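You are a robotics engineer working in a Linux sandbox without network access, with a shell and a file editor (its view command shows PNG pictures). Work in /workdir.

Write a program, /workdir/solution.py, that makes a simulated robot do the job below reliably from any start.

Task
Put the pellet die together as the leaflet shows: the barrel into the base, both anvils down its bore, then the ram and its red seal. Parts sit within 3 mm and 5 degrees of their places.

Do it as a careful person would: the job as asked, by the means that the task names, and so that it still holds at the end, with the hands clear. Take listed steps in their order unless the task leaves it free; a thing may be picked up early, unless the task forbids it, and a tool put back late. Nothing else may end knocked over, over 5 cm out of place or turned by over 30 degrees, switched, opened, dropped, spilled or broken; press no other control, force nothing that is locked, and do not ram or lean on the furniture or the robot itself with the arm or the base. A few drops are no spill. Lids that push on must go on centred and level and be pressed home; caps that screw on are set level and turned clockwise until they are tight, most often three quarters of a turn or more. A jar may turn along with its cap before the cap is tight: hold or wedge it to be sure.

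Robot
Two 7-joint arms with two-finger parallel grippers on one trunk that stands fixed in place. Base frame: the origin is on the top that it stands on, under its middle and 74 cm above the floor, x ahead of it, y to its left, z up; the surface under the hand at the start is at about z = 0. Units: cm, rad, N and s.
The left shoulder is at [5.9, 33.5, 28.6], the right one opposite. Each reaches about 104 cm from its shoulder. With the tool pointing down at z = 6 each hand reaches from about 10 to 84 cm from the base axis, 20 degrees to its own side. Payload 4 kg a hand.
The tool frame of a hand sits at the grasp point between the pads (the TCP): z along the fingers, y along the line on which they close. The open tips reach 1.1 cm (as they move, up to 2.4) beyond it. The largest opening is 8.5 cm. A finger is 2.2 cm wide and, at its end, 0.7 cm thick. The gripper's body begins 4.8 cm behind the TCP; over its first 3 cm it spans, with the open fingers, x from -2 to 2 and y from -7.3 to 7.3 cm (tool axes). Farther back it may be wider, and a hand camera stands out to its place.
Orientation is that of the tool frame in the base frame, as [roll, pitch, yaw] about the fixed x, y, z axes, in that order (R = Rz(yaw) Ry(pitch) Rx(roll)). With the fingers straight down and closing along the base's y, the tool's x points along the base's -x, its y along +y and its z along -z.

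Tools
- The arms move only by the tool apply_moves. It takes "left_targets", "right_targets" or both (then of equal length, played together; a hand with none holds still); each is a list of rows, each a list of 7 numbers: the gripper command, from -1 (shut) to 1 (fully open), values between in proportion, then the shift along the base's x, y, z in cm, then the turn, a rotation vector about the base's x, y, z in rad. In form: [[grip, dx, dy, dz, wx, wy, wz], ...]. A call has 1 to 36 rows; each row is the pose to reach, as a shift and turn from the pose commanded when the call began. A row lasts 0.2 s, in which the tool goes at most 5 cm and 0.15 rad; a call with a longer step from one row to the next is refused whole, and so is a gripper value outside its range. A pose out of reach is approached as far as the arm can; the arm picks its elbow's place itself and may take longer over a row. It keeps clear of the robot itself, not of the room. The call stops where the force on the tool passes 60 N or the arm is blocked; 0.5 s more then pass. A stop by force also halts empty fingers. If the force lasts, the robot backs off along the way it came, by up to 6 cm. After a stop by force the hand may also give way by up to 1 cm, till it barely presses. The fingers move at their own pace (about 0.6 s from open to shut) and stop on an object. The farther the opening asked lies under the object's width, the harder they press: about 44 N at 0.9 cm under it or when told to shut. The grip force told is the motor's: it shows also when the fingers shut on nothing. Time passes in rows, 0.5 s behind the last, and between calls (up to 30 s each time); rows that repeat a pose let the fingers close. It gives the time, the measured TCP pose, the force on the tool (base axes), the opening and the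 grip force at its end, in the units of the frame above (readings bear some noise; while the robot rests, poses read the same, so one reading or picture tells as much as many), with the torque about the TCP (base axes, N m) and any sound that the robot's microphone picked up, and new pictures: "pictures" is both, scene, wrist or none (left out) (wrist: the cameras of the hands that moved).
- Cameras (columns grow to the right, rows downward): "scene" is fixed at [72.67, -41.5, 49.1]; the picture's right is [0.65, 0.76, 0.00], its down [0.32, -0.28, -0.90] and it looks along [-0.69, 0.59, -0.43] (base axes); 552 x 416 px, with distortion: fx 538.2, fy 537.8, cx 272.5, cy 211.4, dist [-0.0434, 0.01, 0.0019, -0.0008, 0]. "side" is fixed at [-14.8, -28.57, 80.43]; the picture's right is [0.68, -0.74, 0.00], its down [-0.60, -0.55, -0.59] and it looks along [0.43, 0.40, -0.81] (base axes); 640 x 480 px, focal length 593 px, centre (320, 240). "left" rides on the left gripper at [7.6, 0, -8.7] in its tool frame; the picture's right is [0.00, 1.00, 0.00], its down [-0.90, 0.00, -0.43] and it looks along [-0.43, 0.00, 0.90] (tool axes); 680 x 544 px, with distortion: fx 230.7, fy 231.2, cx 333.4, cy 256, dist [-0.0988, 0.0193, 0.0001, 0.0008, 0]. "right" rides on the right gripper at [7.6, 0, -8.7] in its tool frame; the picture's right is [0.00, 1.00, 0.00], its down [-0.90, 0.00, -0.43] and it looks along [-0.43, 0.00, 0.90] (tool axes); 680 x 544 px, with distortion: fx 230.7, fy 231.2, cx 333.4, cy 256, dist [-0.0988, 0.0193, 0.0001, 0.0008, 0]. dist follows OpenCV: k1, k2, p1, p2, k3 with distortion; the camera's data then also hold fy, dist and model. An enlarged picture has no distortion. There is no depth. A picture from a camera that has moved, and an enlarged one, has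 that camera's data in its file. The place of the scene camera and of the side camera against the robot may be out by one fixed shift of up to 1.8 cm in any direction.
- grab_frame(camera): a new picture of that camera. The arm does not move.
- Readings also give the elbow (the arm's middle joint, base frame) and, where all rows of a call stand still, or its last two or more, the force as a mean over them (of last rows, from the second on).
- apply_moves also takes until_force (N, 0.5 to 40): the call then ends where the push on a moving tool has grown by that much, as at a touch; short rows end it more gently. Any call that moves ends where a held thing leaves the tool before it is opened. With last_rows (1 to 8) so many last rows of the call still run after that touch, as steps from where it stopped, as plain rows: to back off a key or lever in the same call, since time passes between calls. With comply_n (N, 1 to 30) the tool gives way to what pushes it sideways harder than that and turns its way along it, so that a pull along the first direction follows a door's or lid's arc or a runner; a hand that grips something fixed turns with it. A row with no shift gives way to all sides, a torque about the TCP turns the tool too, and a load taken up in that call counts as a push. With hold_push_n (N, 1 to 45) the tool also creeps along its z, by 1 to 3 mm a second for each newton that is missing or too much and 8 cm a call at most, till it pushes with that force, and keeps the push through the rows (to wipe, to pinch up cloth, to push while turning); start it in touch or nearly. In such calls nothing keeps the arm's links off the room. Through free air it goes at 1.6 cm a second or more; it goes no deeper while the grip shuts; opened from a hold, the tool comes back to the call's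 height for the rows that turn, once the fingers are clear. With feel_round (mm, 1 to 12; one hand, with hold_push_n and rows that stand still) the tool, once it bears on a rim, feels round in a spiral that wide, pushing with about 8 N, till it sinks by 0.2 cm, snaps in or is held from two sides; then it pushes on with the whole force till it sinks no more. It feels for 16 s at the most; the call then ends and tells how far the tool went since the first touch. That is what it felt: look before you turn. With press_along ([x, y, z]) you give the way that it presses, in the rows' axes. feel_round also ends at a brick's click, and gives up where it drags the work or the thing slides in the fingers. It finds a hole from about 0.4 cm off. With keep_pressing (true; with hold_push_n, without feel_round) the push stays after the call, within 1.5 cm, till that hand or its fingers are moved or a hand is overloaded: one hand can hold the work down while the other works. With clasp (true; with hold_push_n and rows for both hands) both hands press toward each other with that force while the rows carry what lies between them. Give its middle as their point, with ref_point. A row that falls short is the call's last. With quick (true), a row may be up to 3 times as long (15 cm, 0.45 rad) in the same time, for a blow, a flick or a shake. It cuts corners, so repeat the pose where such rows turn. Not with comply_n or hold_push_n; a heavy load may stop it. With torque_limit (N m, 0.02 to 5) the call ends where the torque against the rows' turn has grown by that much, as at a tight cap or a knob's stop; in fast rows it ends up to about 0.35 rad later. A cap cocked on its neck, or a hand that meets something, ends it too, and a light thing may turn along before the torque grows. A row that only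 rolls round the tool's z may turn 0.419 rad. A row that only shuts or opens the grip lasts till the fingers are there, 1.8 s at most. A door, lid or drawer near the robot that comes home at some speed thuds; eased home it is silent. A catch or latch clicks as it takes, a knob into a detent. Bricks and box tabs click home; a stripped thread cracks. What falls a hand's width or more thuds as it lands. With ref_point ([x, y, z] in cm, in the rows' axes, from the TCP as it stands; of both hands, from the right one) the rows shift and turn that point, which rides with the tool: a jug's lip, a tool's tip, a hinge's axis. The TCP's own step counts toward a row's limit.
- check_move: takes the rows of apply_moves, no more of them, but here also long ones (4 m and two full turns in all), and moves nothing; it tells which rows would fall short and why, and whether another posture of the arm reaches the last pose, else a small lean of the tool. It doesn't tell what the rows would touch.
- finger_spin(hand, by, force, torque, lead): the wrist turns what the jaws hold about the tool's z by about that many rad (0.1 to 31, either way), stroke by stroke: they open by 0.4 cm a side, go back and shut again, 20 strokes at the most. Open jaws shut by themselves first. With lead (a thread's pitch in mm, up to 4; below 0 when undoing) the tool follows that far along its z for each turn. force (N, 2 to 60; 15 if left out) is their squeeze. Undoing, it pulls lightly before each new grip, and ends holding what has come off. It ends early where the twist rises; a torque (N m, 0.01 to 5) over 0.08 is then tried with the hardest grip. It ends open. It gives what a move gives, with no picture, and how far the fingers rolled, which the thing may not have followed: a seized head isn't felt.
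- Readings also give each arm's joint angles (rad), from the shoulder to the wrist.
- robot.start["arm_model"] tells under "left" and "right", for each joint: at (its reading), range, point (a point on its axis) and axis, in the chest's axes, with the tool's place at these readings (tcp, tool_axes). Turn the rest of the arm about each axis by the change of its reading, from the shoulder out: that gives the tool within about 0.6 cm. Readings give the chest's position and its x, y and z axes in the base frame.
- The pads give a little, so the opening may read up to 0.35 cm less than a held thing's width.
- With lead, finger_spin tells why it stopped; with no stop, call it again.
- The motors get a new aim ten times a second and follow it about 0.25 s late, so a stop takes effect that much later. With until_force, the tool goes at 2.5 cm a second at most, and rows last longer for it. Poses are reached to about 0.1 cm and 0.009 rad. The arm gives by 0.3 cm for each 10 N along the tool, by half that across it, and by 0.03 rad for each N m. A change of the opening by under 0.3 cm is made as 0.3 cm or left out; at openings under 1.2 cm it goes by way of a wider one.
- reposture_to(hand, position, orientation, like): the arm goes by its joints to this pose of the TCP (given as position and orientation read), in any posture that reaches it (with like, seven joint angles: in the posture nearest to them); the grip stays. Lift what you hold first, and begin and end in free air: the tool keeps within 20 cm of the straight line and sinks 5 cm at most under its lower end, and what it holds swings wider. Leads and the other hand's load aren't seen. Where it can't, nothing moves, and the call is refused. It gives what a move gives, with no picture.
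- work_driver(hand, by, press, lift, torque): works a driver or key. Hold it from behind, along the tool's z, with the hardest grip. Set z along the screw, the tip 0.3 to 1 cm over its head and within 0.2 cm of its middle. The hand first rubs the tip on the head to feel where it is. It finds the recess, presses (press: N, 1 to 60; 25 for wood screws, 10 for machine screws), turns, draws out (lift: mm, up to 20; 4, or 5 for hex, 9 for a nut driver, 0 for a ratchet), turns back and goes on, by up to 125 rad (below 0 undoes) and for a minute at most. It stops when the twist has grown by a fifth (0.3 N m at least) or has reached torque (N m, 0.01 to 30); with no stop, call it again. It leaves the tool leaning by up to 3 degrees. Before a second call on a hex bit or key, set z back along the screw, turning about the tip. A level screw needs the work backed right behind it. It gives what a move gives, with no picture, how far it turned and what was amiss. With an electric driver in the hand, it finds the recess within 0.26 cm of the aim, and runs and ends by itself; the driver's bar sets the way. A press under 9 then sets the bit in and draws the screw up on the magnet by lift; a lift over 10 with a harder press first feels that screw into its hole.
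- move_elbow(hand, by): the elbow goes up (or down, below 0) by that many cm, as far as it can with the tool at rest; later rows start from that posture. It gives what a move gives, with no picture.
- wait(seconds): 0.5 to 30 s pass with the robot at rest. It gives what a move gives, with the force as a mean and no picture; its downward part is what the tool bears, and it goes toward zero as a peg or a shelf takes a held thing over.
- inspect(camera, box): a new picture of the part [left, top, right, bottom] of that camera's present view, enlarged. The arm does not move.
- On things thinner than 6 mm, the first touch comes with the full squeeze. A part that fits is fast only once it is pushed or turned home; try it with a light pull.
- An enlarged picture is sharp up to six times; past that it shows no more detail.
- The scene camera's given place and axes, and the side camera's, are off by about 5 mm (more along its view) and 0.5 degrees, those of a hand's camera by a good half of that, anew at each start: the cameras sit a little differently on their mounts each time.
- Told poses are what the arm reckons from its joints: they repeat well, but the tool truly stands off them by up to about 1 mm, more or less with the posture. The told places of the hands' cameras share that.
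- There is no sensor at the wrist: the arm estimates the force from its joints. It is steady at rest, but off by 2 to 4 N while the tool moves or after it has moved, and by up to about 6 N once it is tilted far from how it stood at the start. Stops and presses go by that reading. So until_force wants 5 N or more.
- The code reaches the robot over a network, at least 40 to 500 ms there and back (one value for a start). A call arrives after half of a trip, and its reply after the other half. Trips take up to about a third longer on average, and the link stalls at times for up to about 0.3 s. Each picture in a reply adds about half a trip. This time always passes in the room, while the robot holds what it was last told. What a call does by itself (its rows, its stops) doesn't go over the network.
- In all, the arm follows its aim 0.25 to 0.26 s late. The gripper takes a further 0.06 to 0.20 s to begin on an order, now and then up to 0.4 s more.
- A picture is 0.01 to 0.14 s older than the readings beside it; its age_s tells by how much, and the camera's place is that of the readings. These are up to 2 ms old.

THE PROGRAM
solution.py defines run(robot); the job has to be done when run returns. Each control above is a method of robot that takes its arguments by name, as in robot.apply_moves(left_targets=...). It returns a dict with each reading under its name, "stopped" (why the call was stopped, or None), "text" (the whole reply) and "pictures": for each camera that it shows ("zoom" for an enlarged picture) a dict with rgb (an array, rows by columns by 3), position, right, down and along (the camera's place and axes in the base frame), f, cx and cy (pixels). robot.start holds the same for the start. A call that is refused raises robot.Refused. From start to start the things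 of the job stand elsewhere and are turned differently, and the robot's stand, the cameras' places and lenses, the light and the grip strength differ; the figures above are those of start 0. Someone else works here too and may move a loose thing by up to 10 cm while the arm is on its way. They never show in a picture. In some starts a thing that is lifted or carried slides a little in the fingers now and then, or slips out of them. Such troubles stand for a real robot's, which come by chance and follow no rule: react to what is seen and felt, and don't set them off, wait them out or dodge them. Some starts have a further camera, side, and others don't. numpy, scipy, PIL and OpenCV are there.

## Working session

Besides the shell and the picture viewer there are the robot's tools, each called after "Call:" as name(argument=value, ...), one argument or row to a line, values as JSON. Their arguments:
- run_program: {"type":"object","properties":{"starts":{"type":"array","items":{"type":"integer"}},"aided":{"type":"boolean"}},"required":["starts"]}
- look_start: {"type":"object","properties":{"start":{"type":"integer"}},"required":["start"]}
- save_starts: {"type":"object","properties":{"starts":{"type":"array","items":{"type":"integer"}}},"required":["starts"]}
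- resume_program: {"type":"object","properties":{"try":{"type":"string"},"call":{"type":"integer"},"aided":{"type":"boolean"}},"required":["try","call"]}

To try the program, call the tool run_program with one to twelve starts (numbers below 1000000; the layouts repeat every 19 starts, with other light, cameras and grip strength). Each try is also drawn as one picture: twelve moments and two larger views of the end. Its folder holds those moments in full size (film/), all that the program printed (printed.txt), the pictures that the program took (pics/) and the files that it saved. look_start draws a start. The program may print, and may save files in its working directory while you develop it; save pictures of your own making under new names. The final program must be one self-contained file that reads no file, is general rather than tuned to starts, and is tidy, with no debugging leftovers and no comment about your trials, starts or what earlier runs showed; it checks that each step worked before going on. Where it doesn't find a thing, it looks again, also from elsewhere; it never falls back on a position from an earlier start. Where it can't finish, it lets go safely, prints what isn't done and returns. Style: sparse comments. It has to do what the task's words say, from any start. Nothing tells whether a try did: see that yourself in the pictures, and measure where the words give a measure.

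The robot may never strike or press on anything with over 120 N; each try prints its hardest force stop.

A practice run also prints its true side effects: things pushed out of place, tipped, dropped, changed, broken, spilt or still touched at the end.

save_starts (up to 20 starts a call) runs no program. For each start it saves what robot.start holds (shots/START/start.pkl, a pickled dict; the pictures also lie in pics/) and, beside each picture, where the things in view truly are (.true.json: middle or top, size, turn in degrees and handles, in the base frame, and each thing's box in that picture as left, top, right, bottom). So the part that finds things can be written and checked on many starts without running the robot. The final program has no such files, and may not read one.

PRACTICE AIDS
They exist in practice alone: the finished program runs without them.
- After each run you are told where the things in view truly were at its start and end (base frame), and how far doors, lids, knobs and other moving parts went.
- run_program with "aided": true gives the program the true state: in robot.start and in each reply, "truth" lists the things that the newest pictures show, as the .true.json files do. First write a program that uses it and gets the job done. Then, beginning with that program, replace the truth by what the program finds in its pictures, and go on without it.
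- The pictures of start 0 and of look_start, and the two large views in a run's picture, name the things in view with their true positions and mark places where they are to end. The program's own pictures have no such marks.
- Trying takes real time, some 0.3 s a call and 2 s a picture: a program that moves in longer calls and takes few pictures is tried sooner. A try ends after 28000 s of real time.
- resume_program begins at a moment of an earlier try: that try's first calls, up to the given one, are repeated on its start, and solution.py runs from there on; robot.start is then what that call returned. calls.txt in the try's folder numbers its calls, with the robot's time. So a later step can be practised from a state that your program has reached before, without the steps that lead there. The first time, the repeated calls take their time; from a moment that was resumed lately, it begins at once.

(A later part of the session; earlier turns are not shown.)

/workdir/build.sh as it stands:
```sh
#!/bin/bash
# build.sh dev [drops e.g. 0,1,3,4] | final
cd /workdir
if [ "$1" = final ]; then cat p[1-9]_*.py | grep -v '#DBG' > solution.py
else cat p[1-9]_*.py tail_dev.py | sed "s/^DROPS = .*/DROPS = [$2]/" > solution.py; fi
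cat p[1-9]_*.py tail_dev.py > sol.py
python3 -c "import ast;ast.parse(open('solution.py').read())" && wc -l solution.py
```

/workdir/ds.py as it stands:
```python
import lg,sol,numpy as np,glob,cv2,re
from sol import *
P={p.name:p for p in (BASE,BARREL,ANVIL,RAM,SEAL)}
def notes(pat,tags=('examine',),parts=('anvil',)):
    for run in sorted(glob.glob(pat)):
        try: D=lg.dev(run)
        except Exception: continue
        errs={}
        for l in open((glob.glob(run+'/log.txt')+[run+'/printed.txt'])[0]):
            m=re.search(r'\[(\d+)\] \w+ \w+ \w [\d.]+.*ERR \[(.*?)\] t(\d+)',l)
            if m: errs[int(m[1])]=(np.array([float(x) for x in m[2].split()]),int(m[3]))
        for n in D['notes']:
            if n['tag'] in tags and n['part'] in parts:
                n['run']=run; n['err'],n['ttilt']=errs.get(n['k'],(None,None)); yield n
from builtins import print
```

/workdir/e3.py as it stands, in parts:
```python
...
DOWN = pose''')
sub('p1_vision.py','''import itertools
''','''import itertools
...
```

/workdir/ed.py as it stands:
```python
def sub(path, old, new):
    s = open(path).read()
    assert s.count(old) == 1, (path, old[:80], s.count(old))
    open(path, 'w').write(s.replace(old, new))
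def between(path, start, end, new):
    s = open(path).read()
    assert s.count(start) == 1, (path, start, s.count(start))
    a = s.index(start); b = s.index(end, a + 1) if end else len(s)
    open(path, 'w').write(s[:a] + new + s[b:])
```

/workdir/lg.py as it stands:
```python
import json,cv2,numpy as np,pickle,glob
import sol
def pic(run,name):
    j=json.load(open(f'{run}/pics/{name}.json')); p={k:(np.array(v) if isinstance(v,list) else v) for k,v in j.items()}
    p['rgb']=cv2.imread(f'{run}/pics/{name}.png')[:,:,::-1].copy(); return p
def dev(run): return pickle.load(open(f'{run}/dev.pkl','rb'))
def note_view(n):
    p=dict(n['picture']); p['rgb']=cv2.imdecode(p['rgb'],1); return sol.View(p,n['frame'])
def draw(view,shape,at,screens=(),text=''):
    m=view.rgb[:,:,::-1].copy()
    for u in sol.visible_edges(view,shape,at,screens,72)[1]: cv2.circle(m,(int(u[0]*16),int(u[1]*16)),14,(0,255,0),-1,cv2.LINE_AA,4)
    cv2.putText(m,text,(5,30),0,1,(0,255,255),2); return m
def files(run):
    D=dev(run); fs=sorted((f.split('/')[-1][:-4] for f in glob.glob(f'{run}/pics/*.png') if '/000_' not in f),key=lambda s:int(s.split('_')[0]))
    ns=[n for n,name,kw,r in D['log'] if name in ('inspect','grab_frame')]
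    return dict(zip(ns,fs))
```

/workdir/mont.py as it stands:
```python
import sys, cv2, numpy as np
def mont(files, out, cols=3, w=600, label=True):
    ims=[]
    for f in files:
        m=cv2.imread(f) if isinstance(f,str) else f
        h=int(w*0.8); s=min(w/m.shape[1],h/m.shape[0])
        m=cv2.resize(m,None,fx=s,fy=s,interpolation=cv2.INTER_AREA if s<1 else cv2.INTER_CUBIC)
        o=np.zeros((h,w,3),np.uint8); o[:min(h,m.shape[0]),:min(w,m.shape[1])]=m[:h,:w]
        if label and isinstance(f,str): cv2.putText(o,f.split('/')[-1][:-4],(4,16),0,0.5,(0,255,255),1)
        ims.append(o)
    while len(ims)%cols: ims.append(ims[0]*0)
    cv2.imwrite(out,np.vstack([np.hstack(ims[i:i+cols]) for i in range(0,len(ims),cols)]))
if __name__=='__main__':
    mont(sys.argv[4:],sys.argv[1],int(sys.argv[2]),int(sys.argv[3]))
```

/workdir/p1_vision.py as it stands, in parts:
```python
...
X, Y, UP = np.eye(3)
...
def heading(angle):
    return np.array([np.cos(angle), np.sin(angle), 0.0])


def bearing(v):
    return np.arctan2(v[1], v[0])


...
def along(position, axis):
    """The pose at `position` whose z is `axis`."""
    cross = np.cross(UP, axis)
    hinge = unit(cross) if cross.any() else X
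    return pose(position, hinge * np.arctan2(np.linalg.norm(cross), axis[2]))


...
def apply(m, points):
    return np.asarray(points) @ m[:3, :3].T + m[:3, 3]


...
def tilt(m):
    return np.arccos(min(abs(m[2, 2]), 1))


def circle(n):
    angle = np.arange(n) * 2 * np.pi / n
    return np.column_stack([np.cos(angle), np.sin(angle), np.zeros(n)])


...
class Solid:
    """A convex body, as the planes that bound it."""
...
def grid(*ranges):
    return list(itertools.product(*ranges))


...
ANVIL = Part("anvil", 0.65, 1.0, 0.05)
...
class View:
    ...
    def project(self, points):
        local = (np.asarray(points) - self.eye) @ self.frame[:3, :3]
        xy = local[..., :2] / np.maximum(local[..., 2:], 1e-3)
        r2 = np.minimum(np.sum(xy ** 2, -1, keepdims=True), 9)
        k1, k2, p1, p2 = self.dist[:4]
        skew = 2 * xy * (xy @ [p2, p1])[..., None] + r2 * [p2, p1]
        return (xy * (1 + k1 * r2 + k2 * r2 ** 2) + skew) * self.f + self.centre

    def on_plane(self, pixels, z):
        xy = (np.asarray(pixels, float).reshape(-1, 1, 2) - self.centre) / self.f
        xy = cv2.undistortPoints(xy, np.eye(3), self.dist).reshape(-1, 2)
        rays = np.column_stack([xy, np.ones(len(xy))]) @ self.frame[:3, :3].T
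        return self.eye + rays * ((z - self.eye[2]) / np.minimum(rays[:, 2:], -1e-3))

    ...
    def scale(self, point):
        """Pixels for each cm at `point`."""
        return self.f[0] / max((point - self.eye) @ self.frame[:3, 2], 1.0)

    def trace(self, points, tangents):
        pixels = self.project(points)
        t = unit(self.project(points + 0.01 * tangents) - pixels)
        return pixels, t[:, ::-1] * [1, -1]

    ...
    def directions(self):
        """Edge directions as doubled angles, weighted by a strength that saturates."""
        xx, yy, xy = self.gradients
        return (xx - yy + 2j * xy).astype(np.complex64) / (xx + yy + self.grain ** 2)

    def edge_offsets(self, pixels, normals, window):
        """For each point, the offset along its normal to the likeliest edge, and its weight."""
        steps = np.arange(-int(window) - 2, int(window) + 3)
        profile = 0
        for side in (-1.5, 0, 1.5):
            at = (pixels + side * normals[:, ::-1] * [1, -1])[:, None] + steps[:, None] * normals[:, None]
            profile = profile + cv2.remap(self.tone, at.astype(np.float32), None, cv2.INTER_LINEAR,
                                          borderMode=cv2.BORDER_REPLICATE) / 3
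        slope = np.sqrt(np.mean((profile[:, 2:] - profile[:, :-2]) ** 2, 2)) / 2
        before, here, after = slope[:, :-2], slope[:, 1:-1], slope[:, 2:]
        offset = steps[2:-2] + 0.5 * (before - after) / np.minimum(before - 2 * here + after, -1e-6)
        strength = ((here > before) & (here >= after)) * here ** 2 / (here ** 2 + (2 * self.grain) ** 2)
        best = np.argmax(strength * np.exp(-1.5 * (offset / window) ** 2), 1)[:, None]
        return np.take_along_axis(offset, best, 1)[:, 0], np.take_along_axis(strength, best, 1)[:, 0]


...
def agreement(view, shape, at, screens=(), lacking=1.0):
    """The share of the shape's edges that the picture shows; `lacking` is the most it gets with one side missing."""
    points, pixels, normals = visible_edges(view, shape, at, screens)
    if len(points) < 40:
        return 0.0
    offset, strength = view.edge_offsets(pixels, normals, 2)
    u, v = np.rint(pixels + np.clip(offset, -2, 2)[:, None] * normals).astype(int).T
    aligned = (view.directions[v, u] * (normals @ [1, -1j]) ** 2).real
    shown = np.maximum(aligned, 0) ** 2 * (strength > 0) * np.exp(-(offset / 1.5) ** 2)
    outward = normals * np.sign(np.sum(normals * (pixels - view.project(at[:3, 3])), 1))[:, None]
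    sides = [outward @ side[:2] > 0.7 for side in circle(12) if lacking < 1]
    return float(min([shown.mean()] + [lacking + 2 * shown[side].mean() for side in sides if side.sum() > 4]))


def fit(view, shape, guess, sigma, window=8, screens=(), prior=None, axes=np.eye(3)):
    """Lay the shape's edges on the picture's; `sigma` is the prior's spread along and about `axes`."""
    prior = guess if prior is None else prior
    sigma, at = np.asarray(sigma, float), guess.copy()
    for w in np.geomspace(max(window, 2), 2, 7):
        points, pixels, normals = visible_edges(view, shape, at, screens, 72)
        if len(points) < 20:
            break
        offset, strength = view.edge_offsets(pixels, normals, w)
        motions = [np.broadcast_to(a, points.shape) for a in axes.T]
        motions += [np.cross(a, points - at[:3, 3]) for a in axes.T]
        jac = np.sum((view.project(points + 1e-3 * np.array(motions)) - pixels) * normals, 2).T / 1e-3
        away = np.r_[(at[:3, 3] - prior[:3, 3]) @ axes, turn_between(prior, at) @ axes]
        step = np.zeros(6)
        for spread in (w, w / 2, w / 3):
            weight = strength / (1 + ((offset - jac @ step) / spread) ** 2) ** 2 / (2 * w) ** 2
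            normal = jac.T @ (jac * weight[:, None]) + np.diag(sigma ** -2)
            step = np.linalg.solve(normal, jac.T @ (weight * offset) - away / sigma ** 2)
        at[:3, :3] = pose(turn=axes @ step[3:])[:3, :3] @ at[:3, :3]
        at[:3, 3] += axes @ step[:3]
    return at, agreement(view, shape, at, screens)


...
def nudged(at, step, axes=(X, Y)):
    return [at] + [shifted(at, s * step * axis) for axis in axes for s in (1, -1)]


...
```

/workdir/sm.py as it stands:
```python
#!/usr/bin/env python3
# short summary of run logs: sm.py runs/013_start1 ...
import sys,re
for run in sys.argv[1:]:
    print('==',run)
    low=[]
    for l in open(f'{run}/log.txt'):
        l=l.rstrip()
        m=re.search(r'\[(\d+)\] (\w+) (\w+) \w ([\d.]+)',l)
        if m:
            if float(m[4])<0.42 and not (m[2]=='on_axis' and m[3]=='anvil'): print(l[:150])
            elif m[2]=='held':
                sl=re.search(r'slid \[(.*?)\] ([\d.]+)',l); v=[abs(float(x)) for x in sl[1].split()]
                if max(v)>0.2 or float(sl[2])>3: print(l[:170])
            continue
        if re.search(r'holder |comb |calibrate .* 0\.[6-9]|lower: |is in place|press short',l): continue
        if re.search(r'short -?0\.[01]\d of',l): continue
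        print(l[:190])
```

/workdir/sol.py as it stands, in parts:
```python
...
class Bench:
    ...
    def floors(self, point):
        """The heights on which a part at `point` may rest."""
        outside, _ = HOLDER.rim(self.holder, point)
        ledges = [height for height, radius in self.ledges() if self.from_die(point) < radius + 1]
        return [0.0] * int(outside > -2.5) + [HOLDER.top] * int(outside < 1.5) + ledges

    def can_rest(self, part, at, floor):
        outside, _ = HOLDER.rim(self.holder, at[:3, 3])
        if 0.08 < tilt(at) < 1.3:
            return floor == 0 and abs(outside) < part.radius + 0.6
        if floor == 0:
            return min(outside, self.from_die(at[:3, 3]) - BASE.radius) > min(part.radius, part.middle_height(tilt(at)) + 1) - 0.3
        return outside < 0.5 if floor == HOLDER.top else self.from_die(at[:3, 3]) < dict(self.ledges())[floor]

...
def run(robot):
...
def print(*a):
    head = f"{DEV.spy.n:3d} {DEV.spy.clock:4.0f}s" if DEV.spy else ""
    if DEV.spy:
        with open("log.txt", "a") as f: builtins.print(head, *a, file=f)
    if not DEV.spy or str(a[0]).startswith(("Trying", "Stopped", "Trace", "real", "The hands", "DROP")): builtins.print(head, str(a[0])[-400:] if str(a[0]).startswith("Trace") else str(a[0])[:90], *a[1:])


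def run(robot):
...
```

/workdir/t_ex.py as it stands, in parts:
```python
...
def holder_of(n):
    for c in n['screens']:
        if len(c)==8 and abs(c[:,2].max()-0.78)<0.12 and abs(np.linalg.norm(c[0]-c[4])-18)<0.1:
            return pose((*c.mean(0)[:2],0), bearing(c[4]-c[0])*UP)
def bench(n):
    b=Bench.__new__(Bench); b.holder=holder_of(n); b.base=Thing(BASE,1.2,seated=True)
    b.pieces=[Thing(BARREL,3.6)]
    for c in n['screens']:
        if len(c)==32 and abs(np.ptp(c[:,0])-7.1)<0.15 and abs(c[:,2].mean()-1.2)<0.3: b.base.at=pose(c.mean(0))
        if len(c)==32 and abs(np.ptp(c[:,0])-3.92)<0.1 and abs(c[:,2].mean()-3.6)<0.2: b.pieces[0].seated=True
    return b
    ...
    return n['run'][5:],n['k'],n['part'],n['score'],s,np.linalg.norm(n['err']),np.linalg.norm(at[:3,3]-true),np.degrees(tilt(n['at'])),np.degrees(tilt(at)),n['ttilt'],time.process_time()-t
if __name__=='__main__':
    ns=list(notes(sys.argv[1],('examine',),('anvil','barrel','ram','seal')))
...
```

```bash
cd /workdir && python3 sm.py runs/017_start19 | grep -v 'check:\|no route' | cut -c1-170 | sed -n '8,60p'; python3 sm.py runs/017_start7 | grep -v 'check:\|no route' | cut -c1-170 | sed -n '8,60p'; python3 mont.py v/a.jpg 4 420 runs/017_start13/dbg/047.jpg runs/017_start13/dbg/049.jpg runs/017_start13/dbg/055.jpg runs/017_start13/dbg/056.jpg
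```

```text
 47   67s   pick barrel with right cost 0.0 tilt 0.00 lean 0.00 open 5.6 twist 2.0 at [23.2  3.6  2. ] t0
 71  100s   pick anvil with right cost 1.5 tilt 0.00 lean 0.00 open 3.0 twist 2.1 at [22.6 -7.3  1.3] t0
 85  117s DROP anvil near [20.  3. 12.]
 85  121s   STOPPED stopped: the held thing left the tool
 85  121s Trying the anvil again: the right arm stopped short: stopped: the held thing left the tool.
 86  122s Trying the anvil again: it slipped from the fingers.
 86  122s   look 0 at [18.  5.  1.] for ['anvil']
 92  126s    [22] examine anvil r 0.37 [16.92 12.52  6.1 ] tilt 0.0 52px/cm  ERR [-7.68  9.52  5.4 ] t90
 93  126s   pick anvil with right cost 1.4 tilt 0.00 lean 0.00 open 3.0 twist 2.1 at [16.9 12.5  6.1] t0
 97  135s    [23] examine anvil r 0.37 [16.35 12.71  6.1 ] tilt 0.0 74px/cm  ERR [-8.25  9.71  5.4 ] t90
 99  139s    [24] examine anvil r 0.35 [16.16 12.63  6.1 ] tilt 0.0 93px/cm  ERR [-8.44  9.63  5.4 ] t90
103  145s Trying the anvil again: the fingers missed it.
103  145s   look 0 at [15. 11.  1.] for ['anvil']
109  148s    [25] examine anvil r 0.22 [24.64  3.27  0.5 ] tilt 0.0 40px/cm  ERR [ 0.04  0.27 -0.2 ] t90
111  148s    [26] examine anvil r 0.33 [16.78 12.73  6.1 ] tilt 0.0 53px/cm  ERR [-7.82  9.73  5.4 ] t90
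112  148s   pick anvil with right cost 1.5 tilt 0.00 lean 0.00 open 3.0 twist 2.1 at [16.8 12.7  6.1] t0
116  160s    [27] examine anvil r 0.36 [16.35 12.72  6.1 ] tilt 0.0 75px/cm  ERR [-8.25  9.72  5.4 ] t90
118  164s    [28] examine anvil r 0.37 [16.15 12.63  6.1 ] tilt 0.0 92px/cm  ERR [-8.45  9.63  5.4 ] t90
122  170s Trying the anvil again: the fingers missed it.
122  170s   look 0 at [15. 11.  1.] for ['anvil']
128  174s    [29] examine anvil r 0.22 [24.64  3.3   0.5 ] tilt 0.0 40px/cm  ERR [ 0.04  0.3  -0.2 ] t90
131  174s    [30] examine anvil r 0.24 [ 14.75 -13.14   1.3 ] tilt 0.0 39px/cm  ERR [1.55 7.36 0.8 ] t0
133  174s    [31] examine anvil r 0.23 [24.61  3.3   0.5 ] tilt 0.0 40px/cm  ERR [ 0.01  0.3  -0.2 ] t90
134  174s    [32] examine anvil r 0.36 [24.58  3.15  0.67] tilt 88.0 40px/cm  ERR [-0.02  0.15 -0.03] t90
135  174s   pick anvil with right cost 9.5 tilt 0.69 lean 0.85 open 3.0 twist 0.5 at [24.6  3.2  0.7] t88
139  197s    [33] examine anvil r 0.17 [24.52  3.4   0.66] tilt 89.8 75px/cm  ERR [-0.08  0.4  -0.04] t90
139  197s Trying the anvil again: it isn't where it was.
139  197s   look 0 at [24.  2.  1.] for ['anvil']
145  205s    [34] examine anvil r 0.24 [24.7   3.07  0.5 ] tilt 0.0 45px/cm  ERR [ 0.1   0.07 -0.2 ] t90
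147  205s    [35] examine anvil r 0.38 [17.2  12.29  6.1 ] tilt 0.0 58px/cm  ERR [-7.4   9.29  5.4 ] t90
148  205s   pick anvil with right cost 1.4 tilt 0.00 lean 0.00 open 3.0 twist 1.3 at [17.2 12.3  6.1] t0
152  217s    [36] examine anvil r 0.36 [16.47 13.11  6.1 ] tilt 0.0 75px/cm  ERR [-8.13 10.11  5.4 ] t90
154  221s    [37] examine anvil r 0.36 [16.25 13.2   6.1 ] tilt 0.0 93px/cm  ERR [-8.35 10.2   5.4 ] t90
158  227s Trying the anvil again: the fingers missed it.
158  227s   look 0 at [15. 15.  1.] for ['anvil']
165  230s    [38] examine anvil r 0.25 [24.54  3.38  0.5 ] tilt 0.0 39px/cm  ERR [-0.06  0.38 -0.2 ] t90
168  230s    [39] examine anvil r 0.28 [ 14.81 -13.07   1.3 ] tilt 0.0 35px/cm  ERR [1.61 7.43 0.8 ] t0
169  230s    [40] examine anvil r 0.28 [ 14.78 -10.99   1.3 ] tilt 0.0 35px/cm  ERR [1.58 9.51 0.8 ] t0
170  230s   look 1 at [-3. 22.  1.] for ['anvil']
185  286s   pick anvil with left cost 2.8 tilt 0.15 lean 0.15 open 3.0 twist 2.2 at [ 13.4 -20.6   0.5] t0
209  319s   pick ram with left cost 0.5 tilt 0.15 lean 0.15 open 3.0 twist 0.4 at [ 22.6 -16.6   3.7] t0
227  347s   short -0.36 of entry 2.00
230  352s Trying the ram again: an anvil is missing from the bore.
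233  352s DROP ram near [18.  2. 14.]
233  356s   STOPPED stopped: the held thing left the tool
233  356s Trying the anvil again: the left arm stopped short: stopped: the held thing left the tool.
234  358s Trying the anvil again: it slipped from the fingers.
234  358s   look 0 at [19. 13.  1.] for ['anvil']
240  363s    [57] examine anvil l 0.24 [14.57 -8.04  1.3 ] tilt 0.0 38px/cm  ERR [-10.03 -11.04   0.6 ] t90
241  363s    [58] examine anvil l 0.24 [24.27  3.06  0.5 ] tilt 0.0 42px/cm  ERR [-0.33  0.06 -0.2 ] t90
243  363s    [59] examine anvil l 0.23 [24.27  3.06  0.5 ] tilt 0.0 43px/cm  ERR [-0.33  0.06 -0.2 ] t90
245  363s    [60] examine anvil l 0.27 [14.58 -9.92  1.3 ] tilt 0.0 36px/cm  ERR [-10.02 -12.92   0.6 ] t90
246  363s    [61] examine anvil l 0.22 [24.28  3.06  0.5 ] tilt 0.0 42px/cm  ERR [-0.32  0.06 -0.2 ] t90
 44   68s   look 0 at [12. 20.  1.] for ['barrel']
 44   68s   retrace 10
 56  100s    [11] examine barrel l 0.32 [13.95 20.98  4.4 ] tilt 0.0 51px/cm  ERR [0.35 1.28 0.2 ] t25
 63  126s   pick barrel with right cost 3.0 tilt 0.32 lean 0.45 open 5.6 twist 0.8 at [13.6 19.9  4.2] t23
 86  160s   pick anvil with right cost 3.5 tilt 0.30 lean 0.30 open 3.0 twist -1.2 at [ 9.9 -0.8  1.3] t0
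102  180s DROP anvil near [13. 13. 12.]
102  184s   STOPPED stopped: the held thing left the tool
102  184s Trying the anvil again: the right arm stopped short: stopped: the held thing left the tool.
103  186s Trying the anvil again: it slipped from the fingers.
103  186s   look 0 at [14. 16.  1.] for ['anvil']
109  191s    [24] examine anvil r 0.23 [12.43 12.56  0.5 ] tilt 0.0 43px/cm  ERR [-0.27  0.06 -0.2 ] t90
110  191s    [25] examine anvil r 0.32 [13.75 19.85  6.1 ] tilt 0.0 54px/cm  ERR [1.05 7.35 5.4 ] t90
112  191s    [26] examine anvil r 0.23 [12.7  12.63  0.5 ] tilt 0.0 43px/cm  ERR [-0.    0.13 -0.2 ] t90
113  191s    [27] examine anvil r 0.34 [13.76 19.85  6.1 ] tilt 0.0 54px/cm  ERR [1.06 7.35 5.4 ] t90
114  191s   pick anvil with right cost 1.5 tilt 0.00 lean 0.00 open 3.0 twist -1.7 at [13.8 19.9  6.1] t0
118  207s    [28] examine anvil r 0.38 [14.26 19.8   6.1 ] tilt 0.0 77px/cm  ERR [1.56 7.3  5.4 ] t90
124  217s Trying the anvil again: the fingers missed it.
124  217s   look 0 at [14. 18.  1.] for ['anvil']
130  221s    [30] examine anvil r 0.25 [12.67 12.56  0.5 ] tilt 0.0 43px/cm  ERR [-0.03  0.06 -0.2 ] t90
132  221s    [31] examine anvil r 0.25 [12.66 12.53  0.5 ] tilt 0.0 43px/cm  ERR [-0.04  0.03 -0.2 ] t90
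134  221s    [32] examine anvil r 0.28 [12.55 12.53  0.5 ] tilt 0.0 43px/cm  ERR [-0.15  0.03 -0.2 ] t90
135  221s    [33] examine anvil r 0.25 [ 9.87 -3.43  1.3 ] tilt 0.0 37px/cm  ERR [-0.43  5.27 -0.  ] t0
139  221s   pick anvil with right cost 11.2 tilt 0.70 lean 0.85 open 3.0 twist -2.3 at [12.8 12.5  0.7] t89
155  273s   STOPPED stopped in row 10 (right hand): the held thing left the tool; the commanded pose is now the measured one
155  273s Trying the anvil again: the right arm stopped short: stopped in row 10 (right hand): the held thing left the tool; the commanded pose is now the measured one.
156  274s Trying the anvil again: it slipped from the fingers.
156  274s   look 0 at [ 6. 12.  1.] for ['anvil']
162  283s    [38] examine anvil r 0.37 [13.71 19.38  6.1 ] tilt 0.0 52px/cm  ERR [ 5.01 -0.22  5.4 ] t90
163  283s   pick anvil with right cost 1.4 tilt 0.00 lean 0.00 open 3.0 twist -1.9 at [13.7 19.4  6.1] t0
167  292s    [39] examine anvil r 0.38 [14.23 19.64  6.1 ] tilt 0.0 77px/cm  ERR [5.53 0.04 5.4 ] t90
173  302s Trying the anvil again: the fingers missed it.
173  302s   look 0 at [14. 17.  1.] for ['anvil']
179  308s    [41] examine anvil r 0.25 [ 8.87 19.58  0.5 ] tilt 0.0 43px/cm  ERR [ 0.17 -0.02 -0.2 ] t90
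181  308s    [42] examine anvil r 0.23 [ 8.85 19.55  0.5 ] tilt 0.0 43px/cm  ERR [ 0.15 -0.05 -0.2 ] t90
183  308s    [43] examine anvil r 0.26 [ 9.91 -3.39  1.3 ] tilt 0.0 37px/cm  ERR [-0.39  5.31 -0.  ] t0
185  308s    [44] examine anvil r 0.24 [ 8.84 19.58  0.5 ] tilt 0.0 43px/cm  ERR [ 0.14 -0.02 -0.2 ] t90
187  308s    [45] examine anvil r 0.27 [ 8.89 19.56  0.65] tilt 89.7 43px/cm  ERR [ 0.19 -0.04 -0.05] t90
188  308s    [46] examine anvil r 0.26 [ 8.86 19.54  0.66] tilt 88.7 43px/cm  ERR [ 0.16 -0.06 -0.04] t90
189  308s    [47] examine anvil r 0.17 [ 8.75 19.49  0.66] tilt 87.9 43px/cm  ERR [ 0.05 -0.11 -0.04] t90
189  308s   look 1 at [14. 41.  1.] for ['anvil']
204  370s   pick anvil with right cost 2.1 tilt 0.00 lean 0.00 open 3.0 twist -1.7 at [13.7 20.7  6.1] t0
208  380s    [49] examine anvil r 0.37 [14.26 19.85  6.1 ] tilt 0.0 77px/cm  ERR [5.56 0.25 5.4 ] t90
214  390s Trying the anvil again: the fingers missed it.
214  390s   look 0 at [14. 18.  1.] for ['anvil']
220  395s    [51] examine anvil r 0.24 [ 8.87 19.54  0.5 ] tilt 0.0 43px/cm  ERR [ 0.17 -0.06 -0.2 ] t90
222  395s    [52] examine anvil r 0.28 [ 8.86 19.56  0.5 ] tilt 0.0 43px/cm  ERR [ 0.16 -0.04 -0.2 ] t90
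224  395s    [53] examine anvil r 0.25 [ 9.92 -4.73  1.3 ] tilt 0.0 37px/cm  ERR [-0.38  3.97  0.  ] t0
226  395s    [54] examine anvil r 0.25 [ 8.84 19.54  0.5 ] tilt 0.0 43px/cm  ERR [ 0.14 -0.06 -0.2 ] t90
228  395s    [55] examine anvil r 0.28 [ 8.85 19.5   0.65] tilt 89.7 43px/cm  ERR [ 0.15 -0.1  -0.05] t90
229  395s    [56] examine anvil r 0.28 [ 8.87 19.49  0.66] tilt 88.8 43px/cm  ERR [ 0.17 -0.11 -0.04] t90
229  395s   look 1 at [14. 41.  1.] for ['anvil']
246  466s   pick anvil with right cost 3.4 tilt 0.30 lean 0.30 open 3.0 twist -1.1 at [10.3 -8.2  1.3] t0
271  501s   pick ram with right cost 0.5 tilt 0.15 lean 0.15 open 3.0 twist -0.9 at [ 17.5 -11.    3.7] t0
```

View /workdir/v/a.jpg

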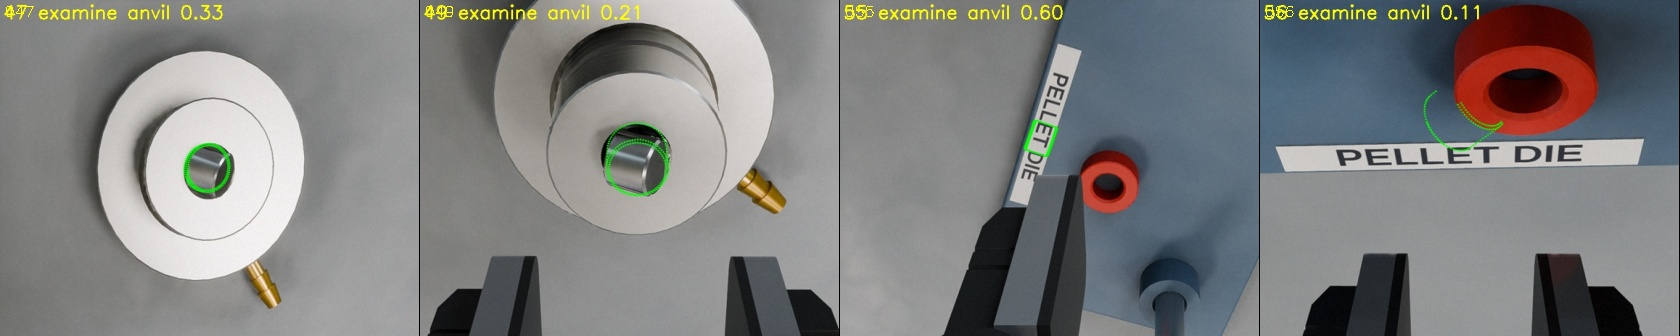

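```bash
cd /workdir && cat > t.py <<'E'
from ds import *
ims=[]
for n in notes('runs/01[4-7]_*',('examine','held'),('anvil',)):
    if n['err'] is not None and n['ttilt'] in range(60,125) and np.linalg.norm(n['err'])<0.9:
        v=lg.note_view(n); c=v.project(n['at'][:3,3]-n['err']).astype(int); r=int(1.8*v.scale(n['at'][:3,3]))
        m=np.pad(v.rgb[:,:,::-1],((r,r),(r,r),(0,0)))[c[1]:c[1]+2*r,c[0]:c[0]+2*r]
        m=cv2.resize(m,(200,200),interpolation=cv2.INTER_CUBIC)
        cv2.putText(m,f"{n['run'][5:8]}_{n['run'][14:]} {n['k']} {n['score']:.2f} t{np.degrees(tilt(n['at'])):.0f}",(2,14),0,0.45,(0,0,255),1)
        ims.append(m)
print(len(ims))
ims=ims[::max(1,len(ims)//40)][:40]
while len(ims)%8: ims.append(ims[0]*0)
cv2.imwrite('v/a.jpg',np.vstack([np.hstack(ims[i:i+8]) for i in range(0,len(ims),8)]))
E
python3 t.py
```

```text
49
```

View /workdir/v/a.jpg

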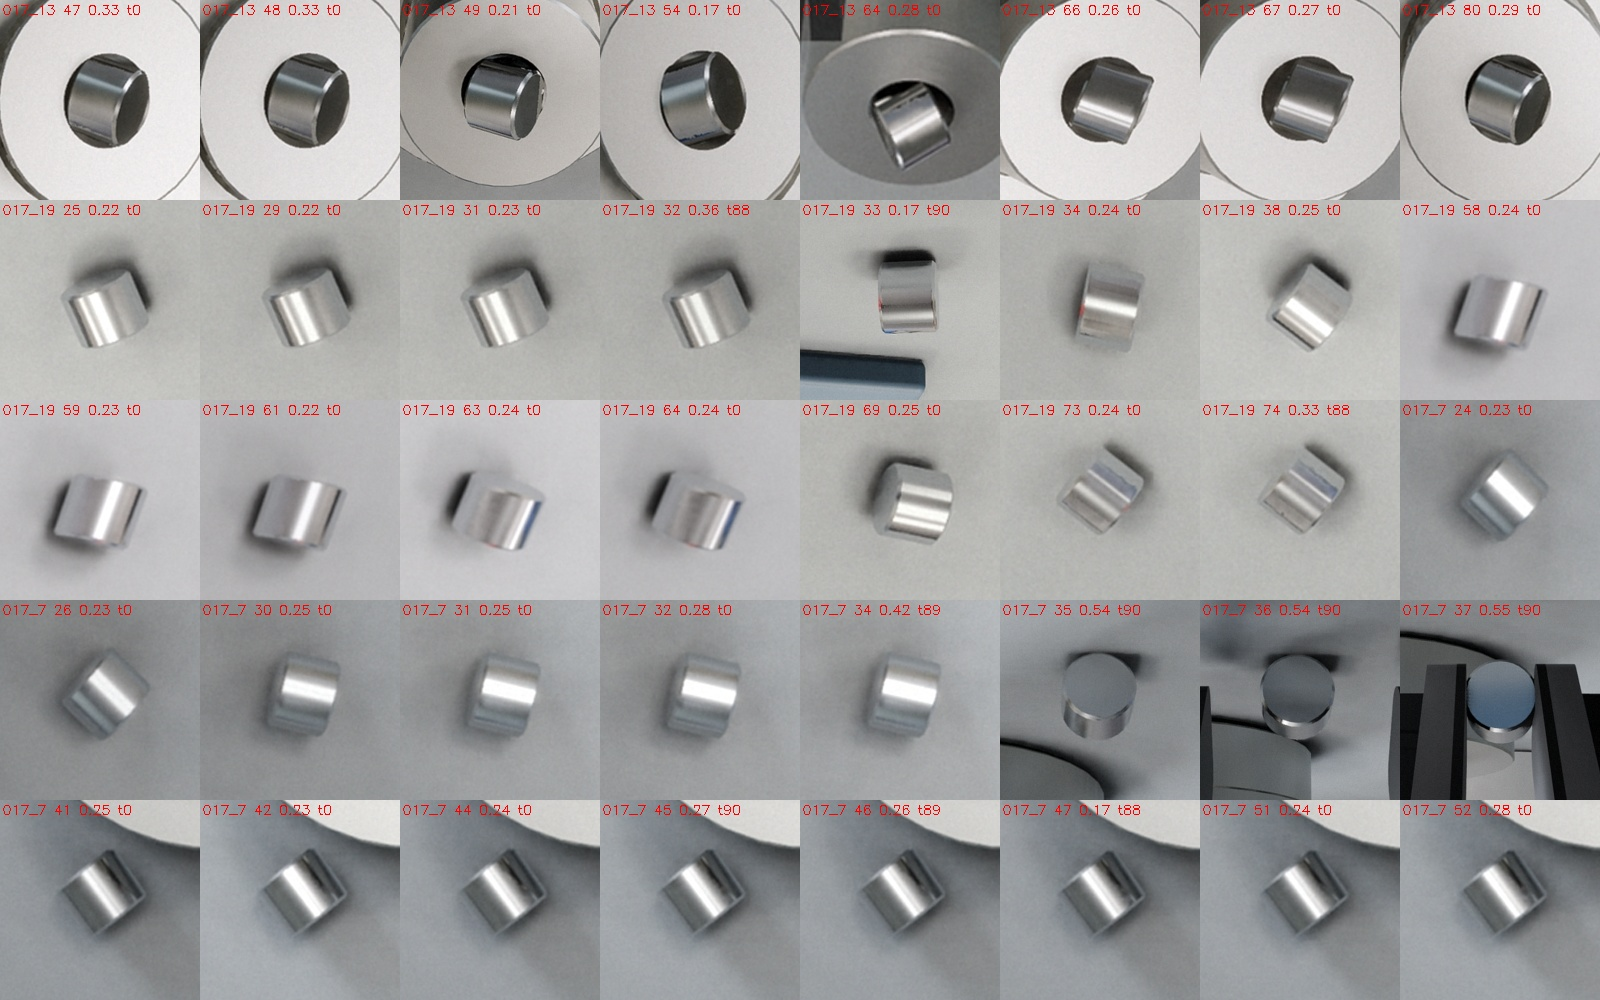

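```bash
cd /workdir && cat > e4.py <<'E'
from ed import *
sub('p1_vision.py','''    def edge_offsets(self''','''    def alignment(self, pixels, normals):
        """How well the picture's edges at these pixels run across the normals, from -1 to 1."""
        u, v = np.clip(np.rint(pixels), 0, self.size - 1).astype(int).T
        return (self.directions[v, u] * (normals @ [1, -1j]) ** 2).real

    def streak_way(self, point, radius):
        """The level direction in which the streaks round `point` run."""
        ways = circle(72)[:36]
        patch = point + radius * np.vstack([k * circle(12) for k in (0.3, 0.6, 1)])
        return max(ways, key=lambda way: self.alignment(*self.trace(patch, way)).mean())

    def edge_offsets(self''')
sub('p1_vision.py','''    u, v = np.rint(pixels + np.clip(offset, -2, 2)[:, None] * normals).astype(int).T
    aligned = (view.directions[v, u] * (normals @ [1, -1j]) ** 2).real
''','''    aligned = view.alignment(pixels + np.clip(offset, -2, 2)[:, None] * normals, normals)
''')
sub('p1_vision.py','''def fit(view, shape''','''def sheen(view, part, at):
    """How well the streaks on a polished flank run along the part, and end where it ends."""
    facing = bearing(apply(np.linalg.inv(at), view.eye))

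    def streaks(low, high):
        points = [part.radius * heading(facing + a) + z * UP for a, z in grid(np.linspace(-1, 1, 21), np.linspace(low, high, 4))]
        return view.alignment(*view.trace(apply(at, points), at[:3, 2])).mean()

    end = part.height / 2
    return streaks(0.15 - end, end - 0.15) - max(0, streaks(end + 0.2, end + 0.7), streaks(-end - 0.7, -end - 0.2))


def fit(view, shape''')
E
python3 e4.py; ./build.sh dev; cat > t_ly.py <<'E'
from t_ex import *
def one(n):
    if holder_of(n) is None or n['err'] is None: return None
    b=bench(n); v=lg.note_view(n); sc=[Solid(c) for c in n['screens']]; part=ANVIL
    e=np.linalg.norm(n['err']); pos=e<0.9 and 60<n['ttilt']<125
    if e<2 and not pos: kind='up'
    else: kind='pos' if pos else 'neg'
    p=n['at'][:3,3]; way=v.streak_way(p,0.4)
    best=None
    for floor in b.floors(p):
        g=along(v.on_plane(v.project(p),floor+0.65)[0],way)
        for g2 in nudged(g,0.15):
            at,_=fit(v,part,g2,[0.5,0.5,0.05,0.02,0.02,0.05],0.15*v.scale(p)+1.5,sc)
            a,a3,a1,s=agreement(v,part,at,sc),agreement(v,part,at,sc,0.3),agreement(v,part,at,sc,0.1),sheen(v,part,at)
            key=a3+s+0.5*b.can_rest(part,at,floor)
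            if best is None or key>best[0]: best=key,at,a,a3,a1,s
    _,at,a,a3,a1,s=best
    c=v.project(at[:3,3]).astype(int); r=int(1.8*v.scale(at[:3,3])); c=np.clip(c,0,v.size-1)
    m=np.pad(lg.draw(v,part,at,sc),((r,r),(r,r),(0,0)))[c[1]:c[1]+2*r,c[0]:c[0]+2*r]; m=cv2.resize(m,(200,200),interpolation=cv2.INTER_AREA)
    cv2.putText(m,f"{n['run'][5:8]}_{n['run'][14:]} {n['k']} {a:.2f} {s:.2f}",(2,14),0,0.45,(0,0,255),1)
    return kind,n['run'][5:],n['k'],n['score'],a,a3,a1,s,np.linalg.norm(at[:3,3]-(p-n['err'])),m
if __name__=='__main__':
    ns=list(notes('runs/01[4-7]_*',('examine',),('anvil',)))
    with Pool(2) as p: rs=[r for r in p.map(one,ns) if r]
    pickle=__import__('pickle'); pickle.dump(rs,open('v/ly.pkl','wb'))
    for kind in('pos','neg','up'):
        q=sorted([r for r in rs if r[0]==kind],key=lambda r:-(r[5]+r[7]))
        print(kind,len(q))
        for r in (q if kind=='pos' else q[:10]): print('  %s %d old %.2f a %.2f a3 %.2f a1 %.2f sheen %.2f err %.2f'%r[1:-1])
    ims=[r[-1] for r in rs if r[0]=='pos'][::2][:24]+[r[-1] for r in sorted([r for r in rs if r[0]=='neg'],key=lambda r:-(r[5]+r[7]))[:8]]
    while len(ims)%8: ims.append(ims[0]*0)
    cv2.imwrite('v/a.jpg',np.vstack([np.hstack(ims[i:i+8]) for i in range(0,len(ims),8)]))
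E
OMP_NUM_THREADS=1 python3 t_ly.py
```

```text
1881 solution.py
pos 48
  017_start7 98 old 0.25 a 0.49 a3 0.49 a1 0.49 sheen 0.76 err 0.06
  017_start7 97 old 0.26 a 0.42 a3 0.42 a1 0.35 sheen 0.80 err 0.06
  017_start19 69 old 0.25 a 0.46 a3 0.46 a1 0.46 sheen 0.72 err 0.23
  017_start7 47 old 0.17 a 0.43 a3 0.43 a1 0.43 sheen 0.66 err 0.22
  017_start7 30 old 0.25 a 0.38 a3 0.38 a1 0.38 sheen 0.71 err 0.13
  017_start7 34 old 0.42 a 0.41 a3 0.41 a1 0.41 sheen 0.67 err 0.13
  017_start7 26 old 0.23 a 0.37 a3 0.37 a1 0.37 sheen 0.71 err 0.15
  017_start7 45 old 0.27 a 0.45 a3 0.45 a1 0.45 sheen 0.61 err 0.23
  017_start7 56 old 0.28 a 0.43 a3 0.43 a1 0.43 sheen 0.62 err 0.23
  017_start7 52 old 0.28 a 0.40 a3 0.39 a1 0.19 sheen 0.65 err 0.11
  017_start7 92 old 0.26 a 0.41 a3 0.41 a1 0.24 sheen 0.63 err 0.11
  017_start7 41 old 0.25 a 0.43 a3 0.43 a1 0.43 sheen 0.61 err 0.24
  017_start7 54 old 0.25 a 0.44 a3 0.44 a1 0.44 sheen 0.59 err 0.23
  017_start7 31 old 0.25 a 0.35 a3 0.35 a1 0.35 sheen 0.68 err 0.13
  017_start7 42 old 0.23 a 0.43 a3 0.43 a1 0.43 sheen 0.60 err 0.23
  017_start7 51 old 0.24 a 0.44 a3 0.44 a1 0.44 sheen 0.59 err 0.23
  017_start7 46 old 0.26 a 0.44 a3 0.44 a1 0.44 sheen 0.59 err 0.23
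  017_start7 44 old 0.24 a 0.43 a3 0.43 a1 0.43 sheen 0.59 err 0.23
  017_start7 55 old 0.28 a 0.43 a3 0.43 a1 0.43 sheen 0.57 err 0.24
  017_start19 74 old 0.33 a 0.37 a3 0.37 a1 0.37 sheen 0.63 err 0.18
  017_start7 91 old 0.26 a 0.41 a3 0.41 a1 0.35 sheen 0.58 err 0.12
  017_start19 63 old 0.24 a 0.29 a3 0.29 a1 0.29 sheen 0.68 err 0.22
  017_start7 32 old 0.28 a 0.31 a3 0.31 a1 0.31 sheen 0.65 err 0.05
  017_start19 73 old 0.24 a 0.36 a3 0.36 a1 0.36 sheen 0.59 err 0.19
  017_start19 64 old 0.24 a 0.28 a3 0.28 a1 0.28 sheen 0.66 err 0.23
  017_start7 93 old 0.25 a 0.39 a3 0.35 a1 0.15 sheen 0.59 err 0.12
  017_start19 32 old 0.36 a 0.27 a3 0.27 a1 0.27 sheen 0.66 err 0.20
  017_start7 24 old 0.23 a 0.28 a3 0.28 a1 0.28 sheen 0.65 err 0.06
  017_start19 61 old 0.22 a 0.29 a3 0.29 a1 0.29 sheen 0.62 err 0.18
  017_start19 34 old 0.24 a 0.37 a3 0.37 a1 0.37 sheen 0.53 err 0.26
  017_start19 58 old 0.24 a 0.28 a3 0.28 a1 0.28 sheen 0.61 err 0.18
  017_start19 31 old 0.23 a 0.24 a3 0.24 a1 0.24 sheen 0.65 err 0.22
  017_start19 29 old 0.22 a 0.25 a3 0.25 a1 0.25 sheen 0.63 err 0.19
  017_start19 59 old 0.23 a 0.30 a3 0.30 a1 0.30 sheen 0.58 err 0.18
  017_start13 67 old 0.27 a 0.19 a3 0.19 a1 0.19 sheen 0.68 err 0.44
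  017_start19 33 old 0.17 a 0.20 a3 0.20 a1 0.20 sheen 0.61 err 0.30
  017_start13 66 old 0.26 a 0.17 a3 0.17 a1 0.17 sheen 0.63 err 0.46
  017_start19 25 old 0.22 a 0.24 a3 0.24 a1 0.24 sheen 0.56 err 0.27
  017_start13 64 old 0.28 a 0.22 a3 0.22 a1 0.12 sheen 0.52 err 0.73
  017_start7 103 old 0.25 a 0.20 a3 0.20 a1 0.14 sheen 0.52 err 0.25
  017_start13 48 old 0.33 a 0.24 a3 0.24 a1 0.24 sheen 0.43 err 0.39
  017_start13 80 old 0.29 a 0.18 a3 0.18 a1 0.18 sheen 0.44 err 0.38
  017_start13 54 old 0.17 a 0.21 a3 0.21 a1 0.21 sheen 0.38 err 0.43
  017_start19 38 old 0.25 a 0.19 a3 0.19 a1 0.15 sheen 0.38 err 0.36
  017_start13 47 old 0.33 a 0.18 a3 0.18 a1 0.11 sheen 0.37 err 0.44
  017_start13 49 old 0.21 a 0.19 a3 0.19 a1 0.15 sheen 0.35 err 0.43
  017_start7 35 old 0.54 a 0.30 a3 0.30 a1 0.30 sheen 0.19 err 0.09
  017_start7 36 old 0.54 a 0.17 a3 0.17 a1 0.10 sheen -0.05 err 0.20
neg 223
  017_start19 22 old 0.37 a 0.22 a3 0.22 a1 0.19 sheen 0.41 err 13.40
  017_start7 48 old 0.47 a 0.21 a3 0.21 a1 0.13 sheen 0.33 err 7.54
  017_start7 38 old 0.37 a 0.18 a3 0.18 a1 0.15 sheen 0.32 err 7.54
  014_start5 5 old 0.36 a 0.31 a3 0.31 a1 0.31 sheen 0.18 err 16.70
  017_start13 74 old 0.35 a 0.20 a3 0.20 a1 0.10 sheen 0.28 err 26.96
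  015_start7 71 old 0.21 a 0.50 a3 0.50 a1 0.44 sheen -0.03 err 20.35
  014_start17 5 old 0.40 a 0.17 a3 0.17 a1 0.15 sheen 0.29 err 15.06
  014_start6 15 old 0.42 a 0.09 a3 0.09 a1 0.09 sheen 0.37 err 10.02
  017_start13 53 old 0.28 a 0.18 a3 0.18 a1 0.14 sheen 0.26 err 17.56
  017_start13 50 old 0.28 a 0.18 a3 0.18 a1 0.16 sheen 0.27 err 19.01
up 191
  014_start6 17 old 0.24 a 0.22 a3 0.22 a1 0.14 sheen 0.23 err 1.31
  015_start7 40 old 0.55 a 0.15 a3 0.15 a1 0.10 sheen 0.26 err 0.21
  016_start15 5 old 0.51 a 0.12 a3 0.12 a1 0.12 sheen 0.28 err 0.19
  016_start13 30 old 0.52 a 0.11 a3 0.11 a1 0.11 sheen 0.27 err 0.35
  015_start9 5 old 0.58 a 0.13 a3 0.13 a1 0.13 sheen 0.25 err 0.21
  014_start17 16 old 0.70 a 0.13 a3 0.13 a1 0.13 sheen 0.25 err 0.22
  016_start18 23 old 0.65 a 0.13 a3 0.13 a1 0.10 sheen 0.23 err 0.26
  017_start19 41 old 0.68 a 0.26 a3 0.26 a1 0.22 sheen 0.10 err 0.28
  016_start15 30 old 0.66 a 0.29 a3 0.29 a1 0.29 sheen 0.07 err 0.19
  016_start19 30 old 0.66 a 0.18 a3 0.18 a1 0.18 sheen 0.17 err 0.17
```

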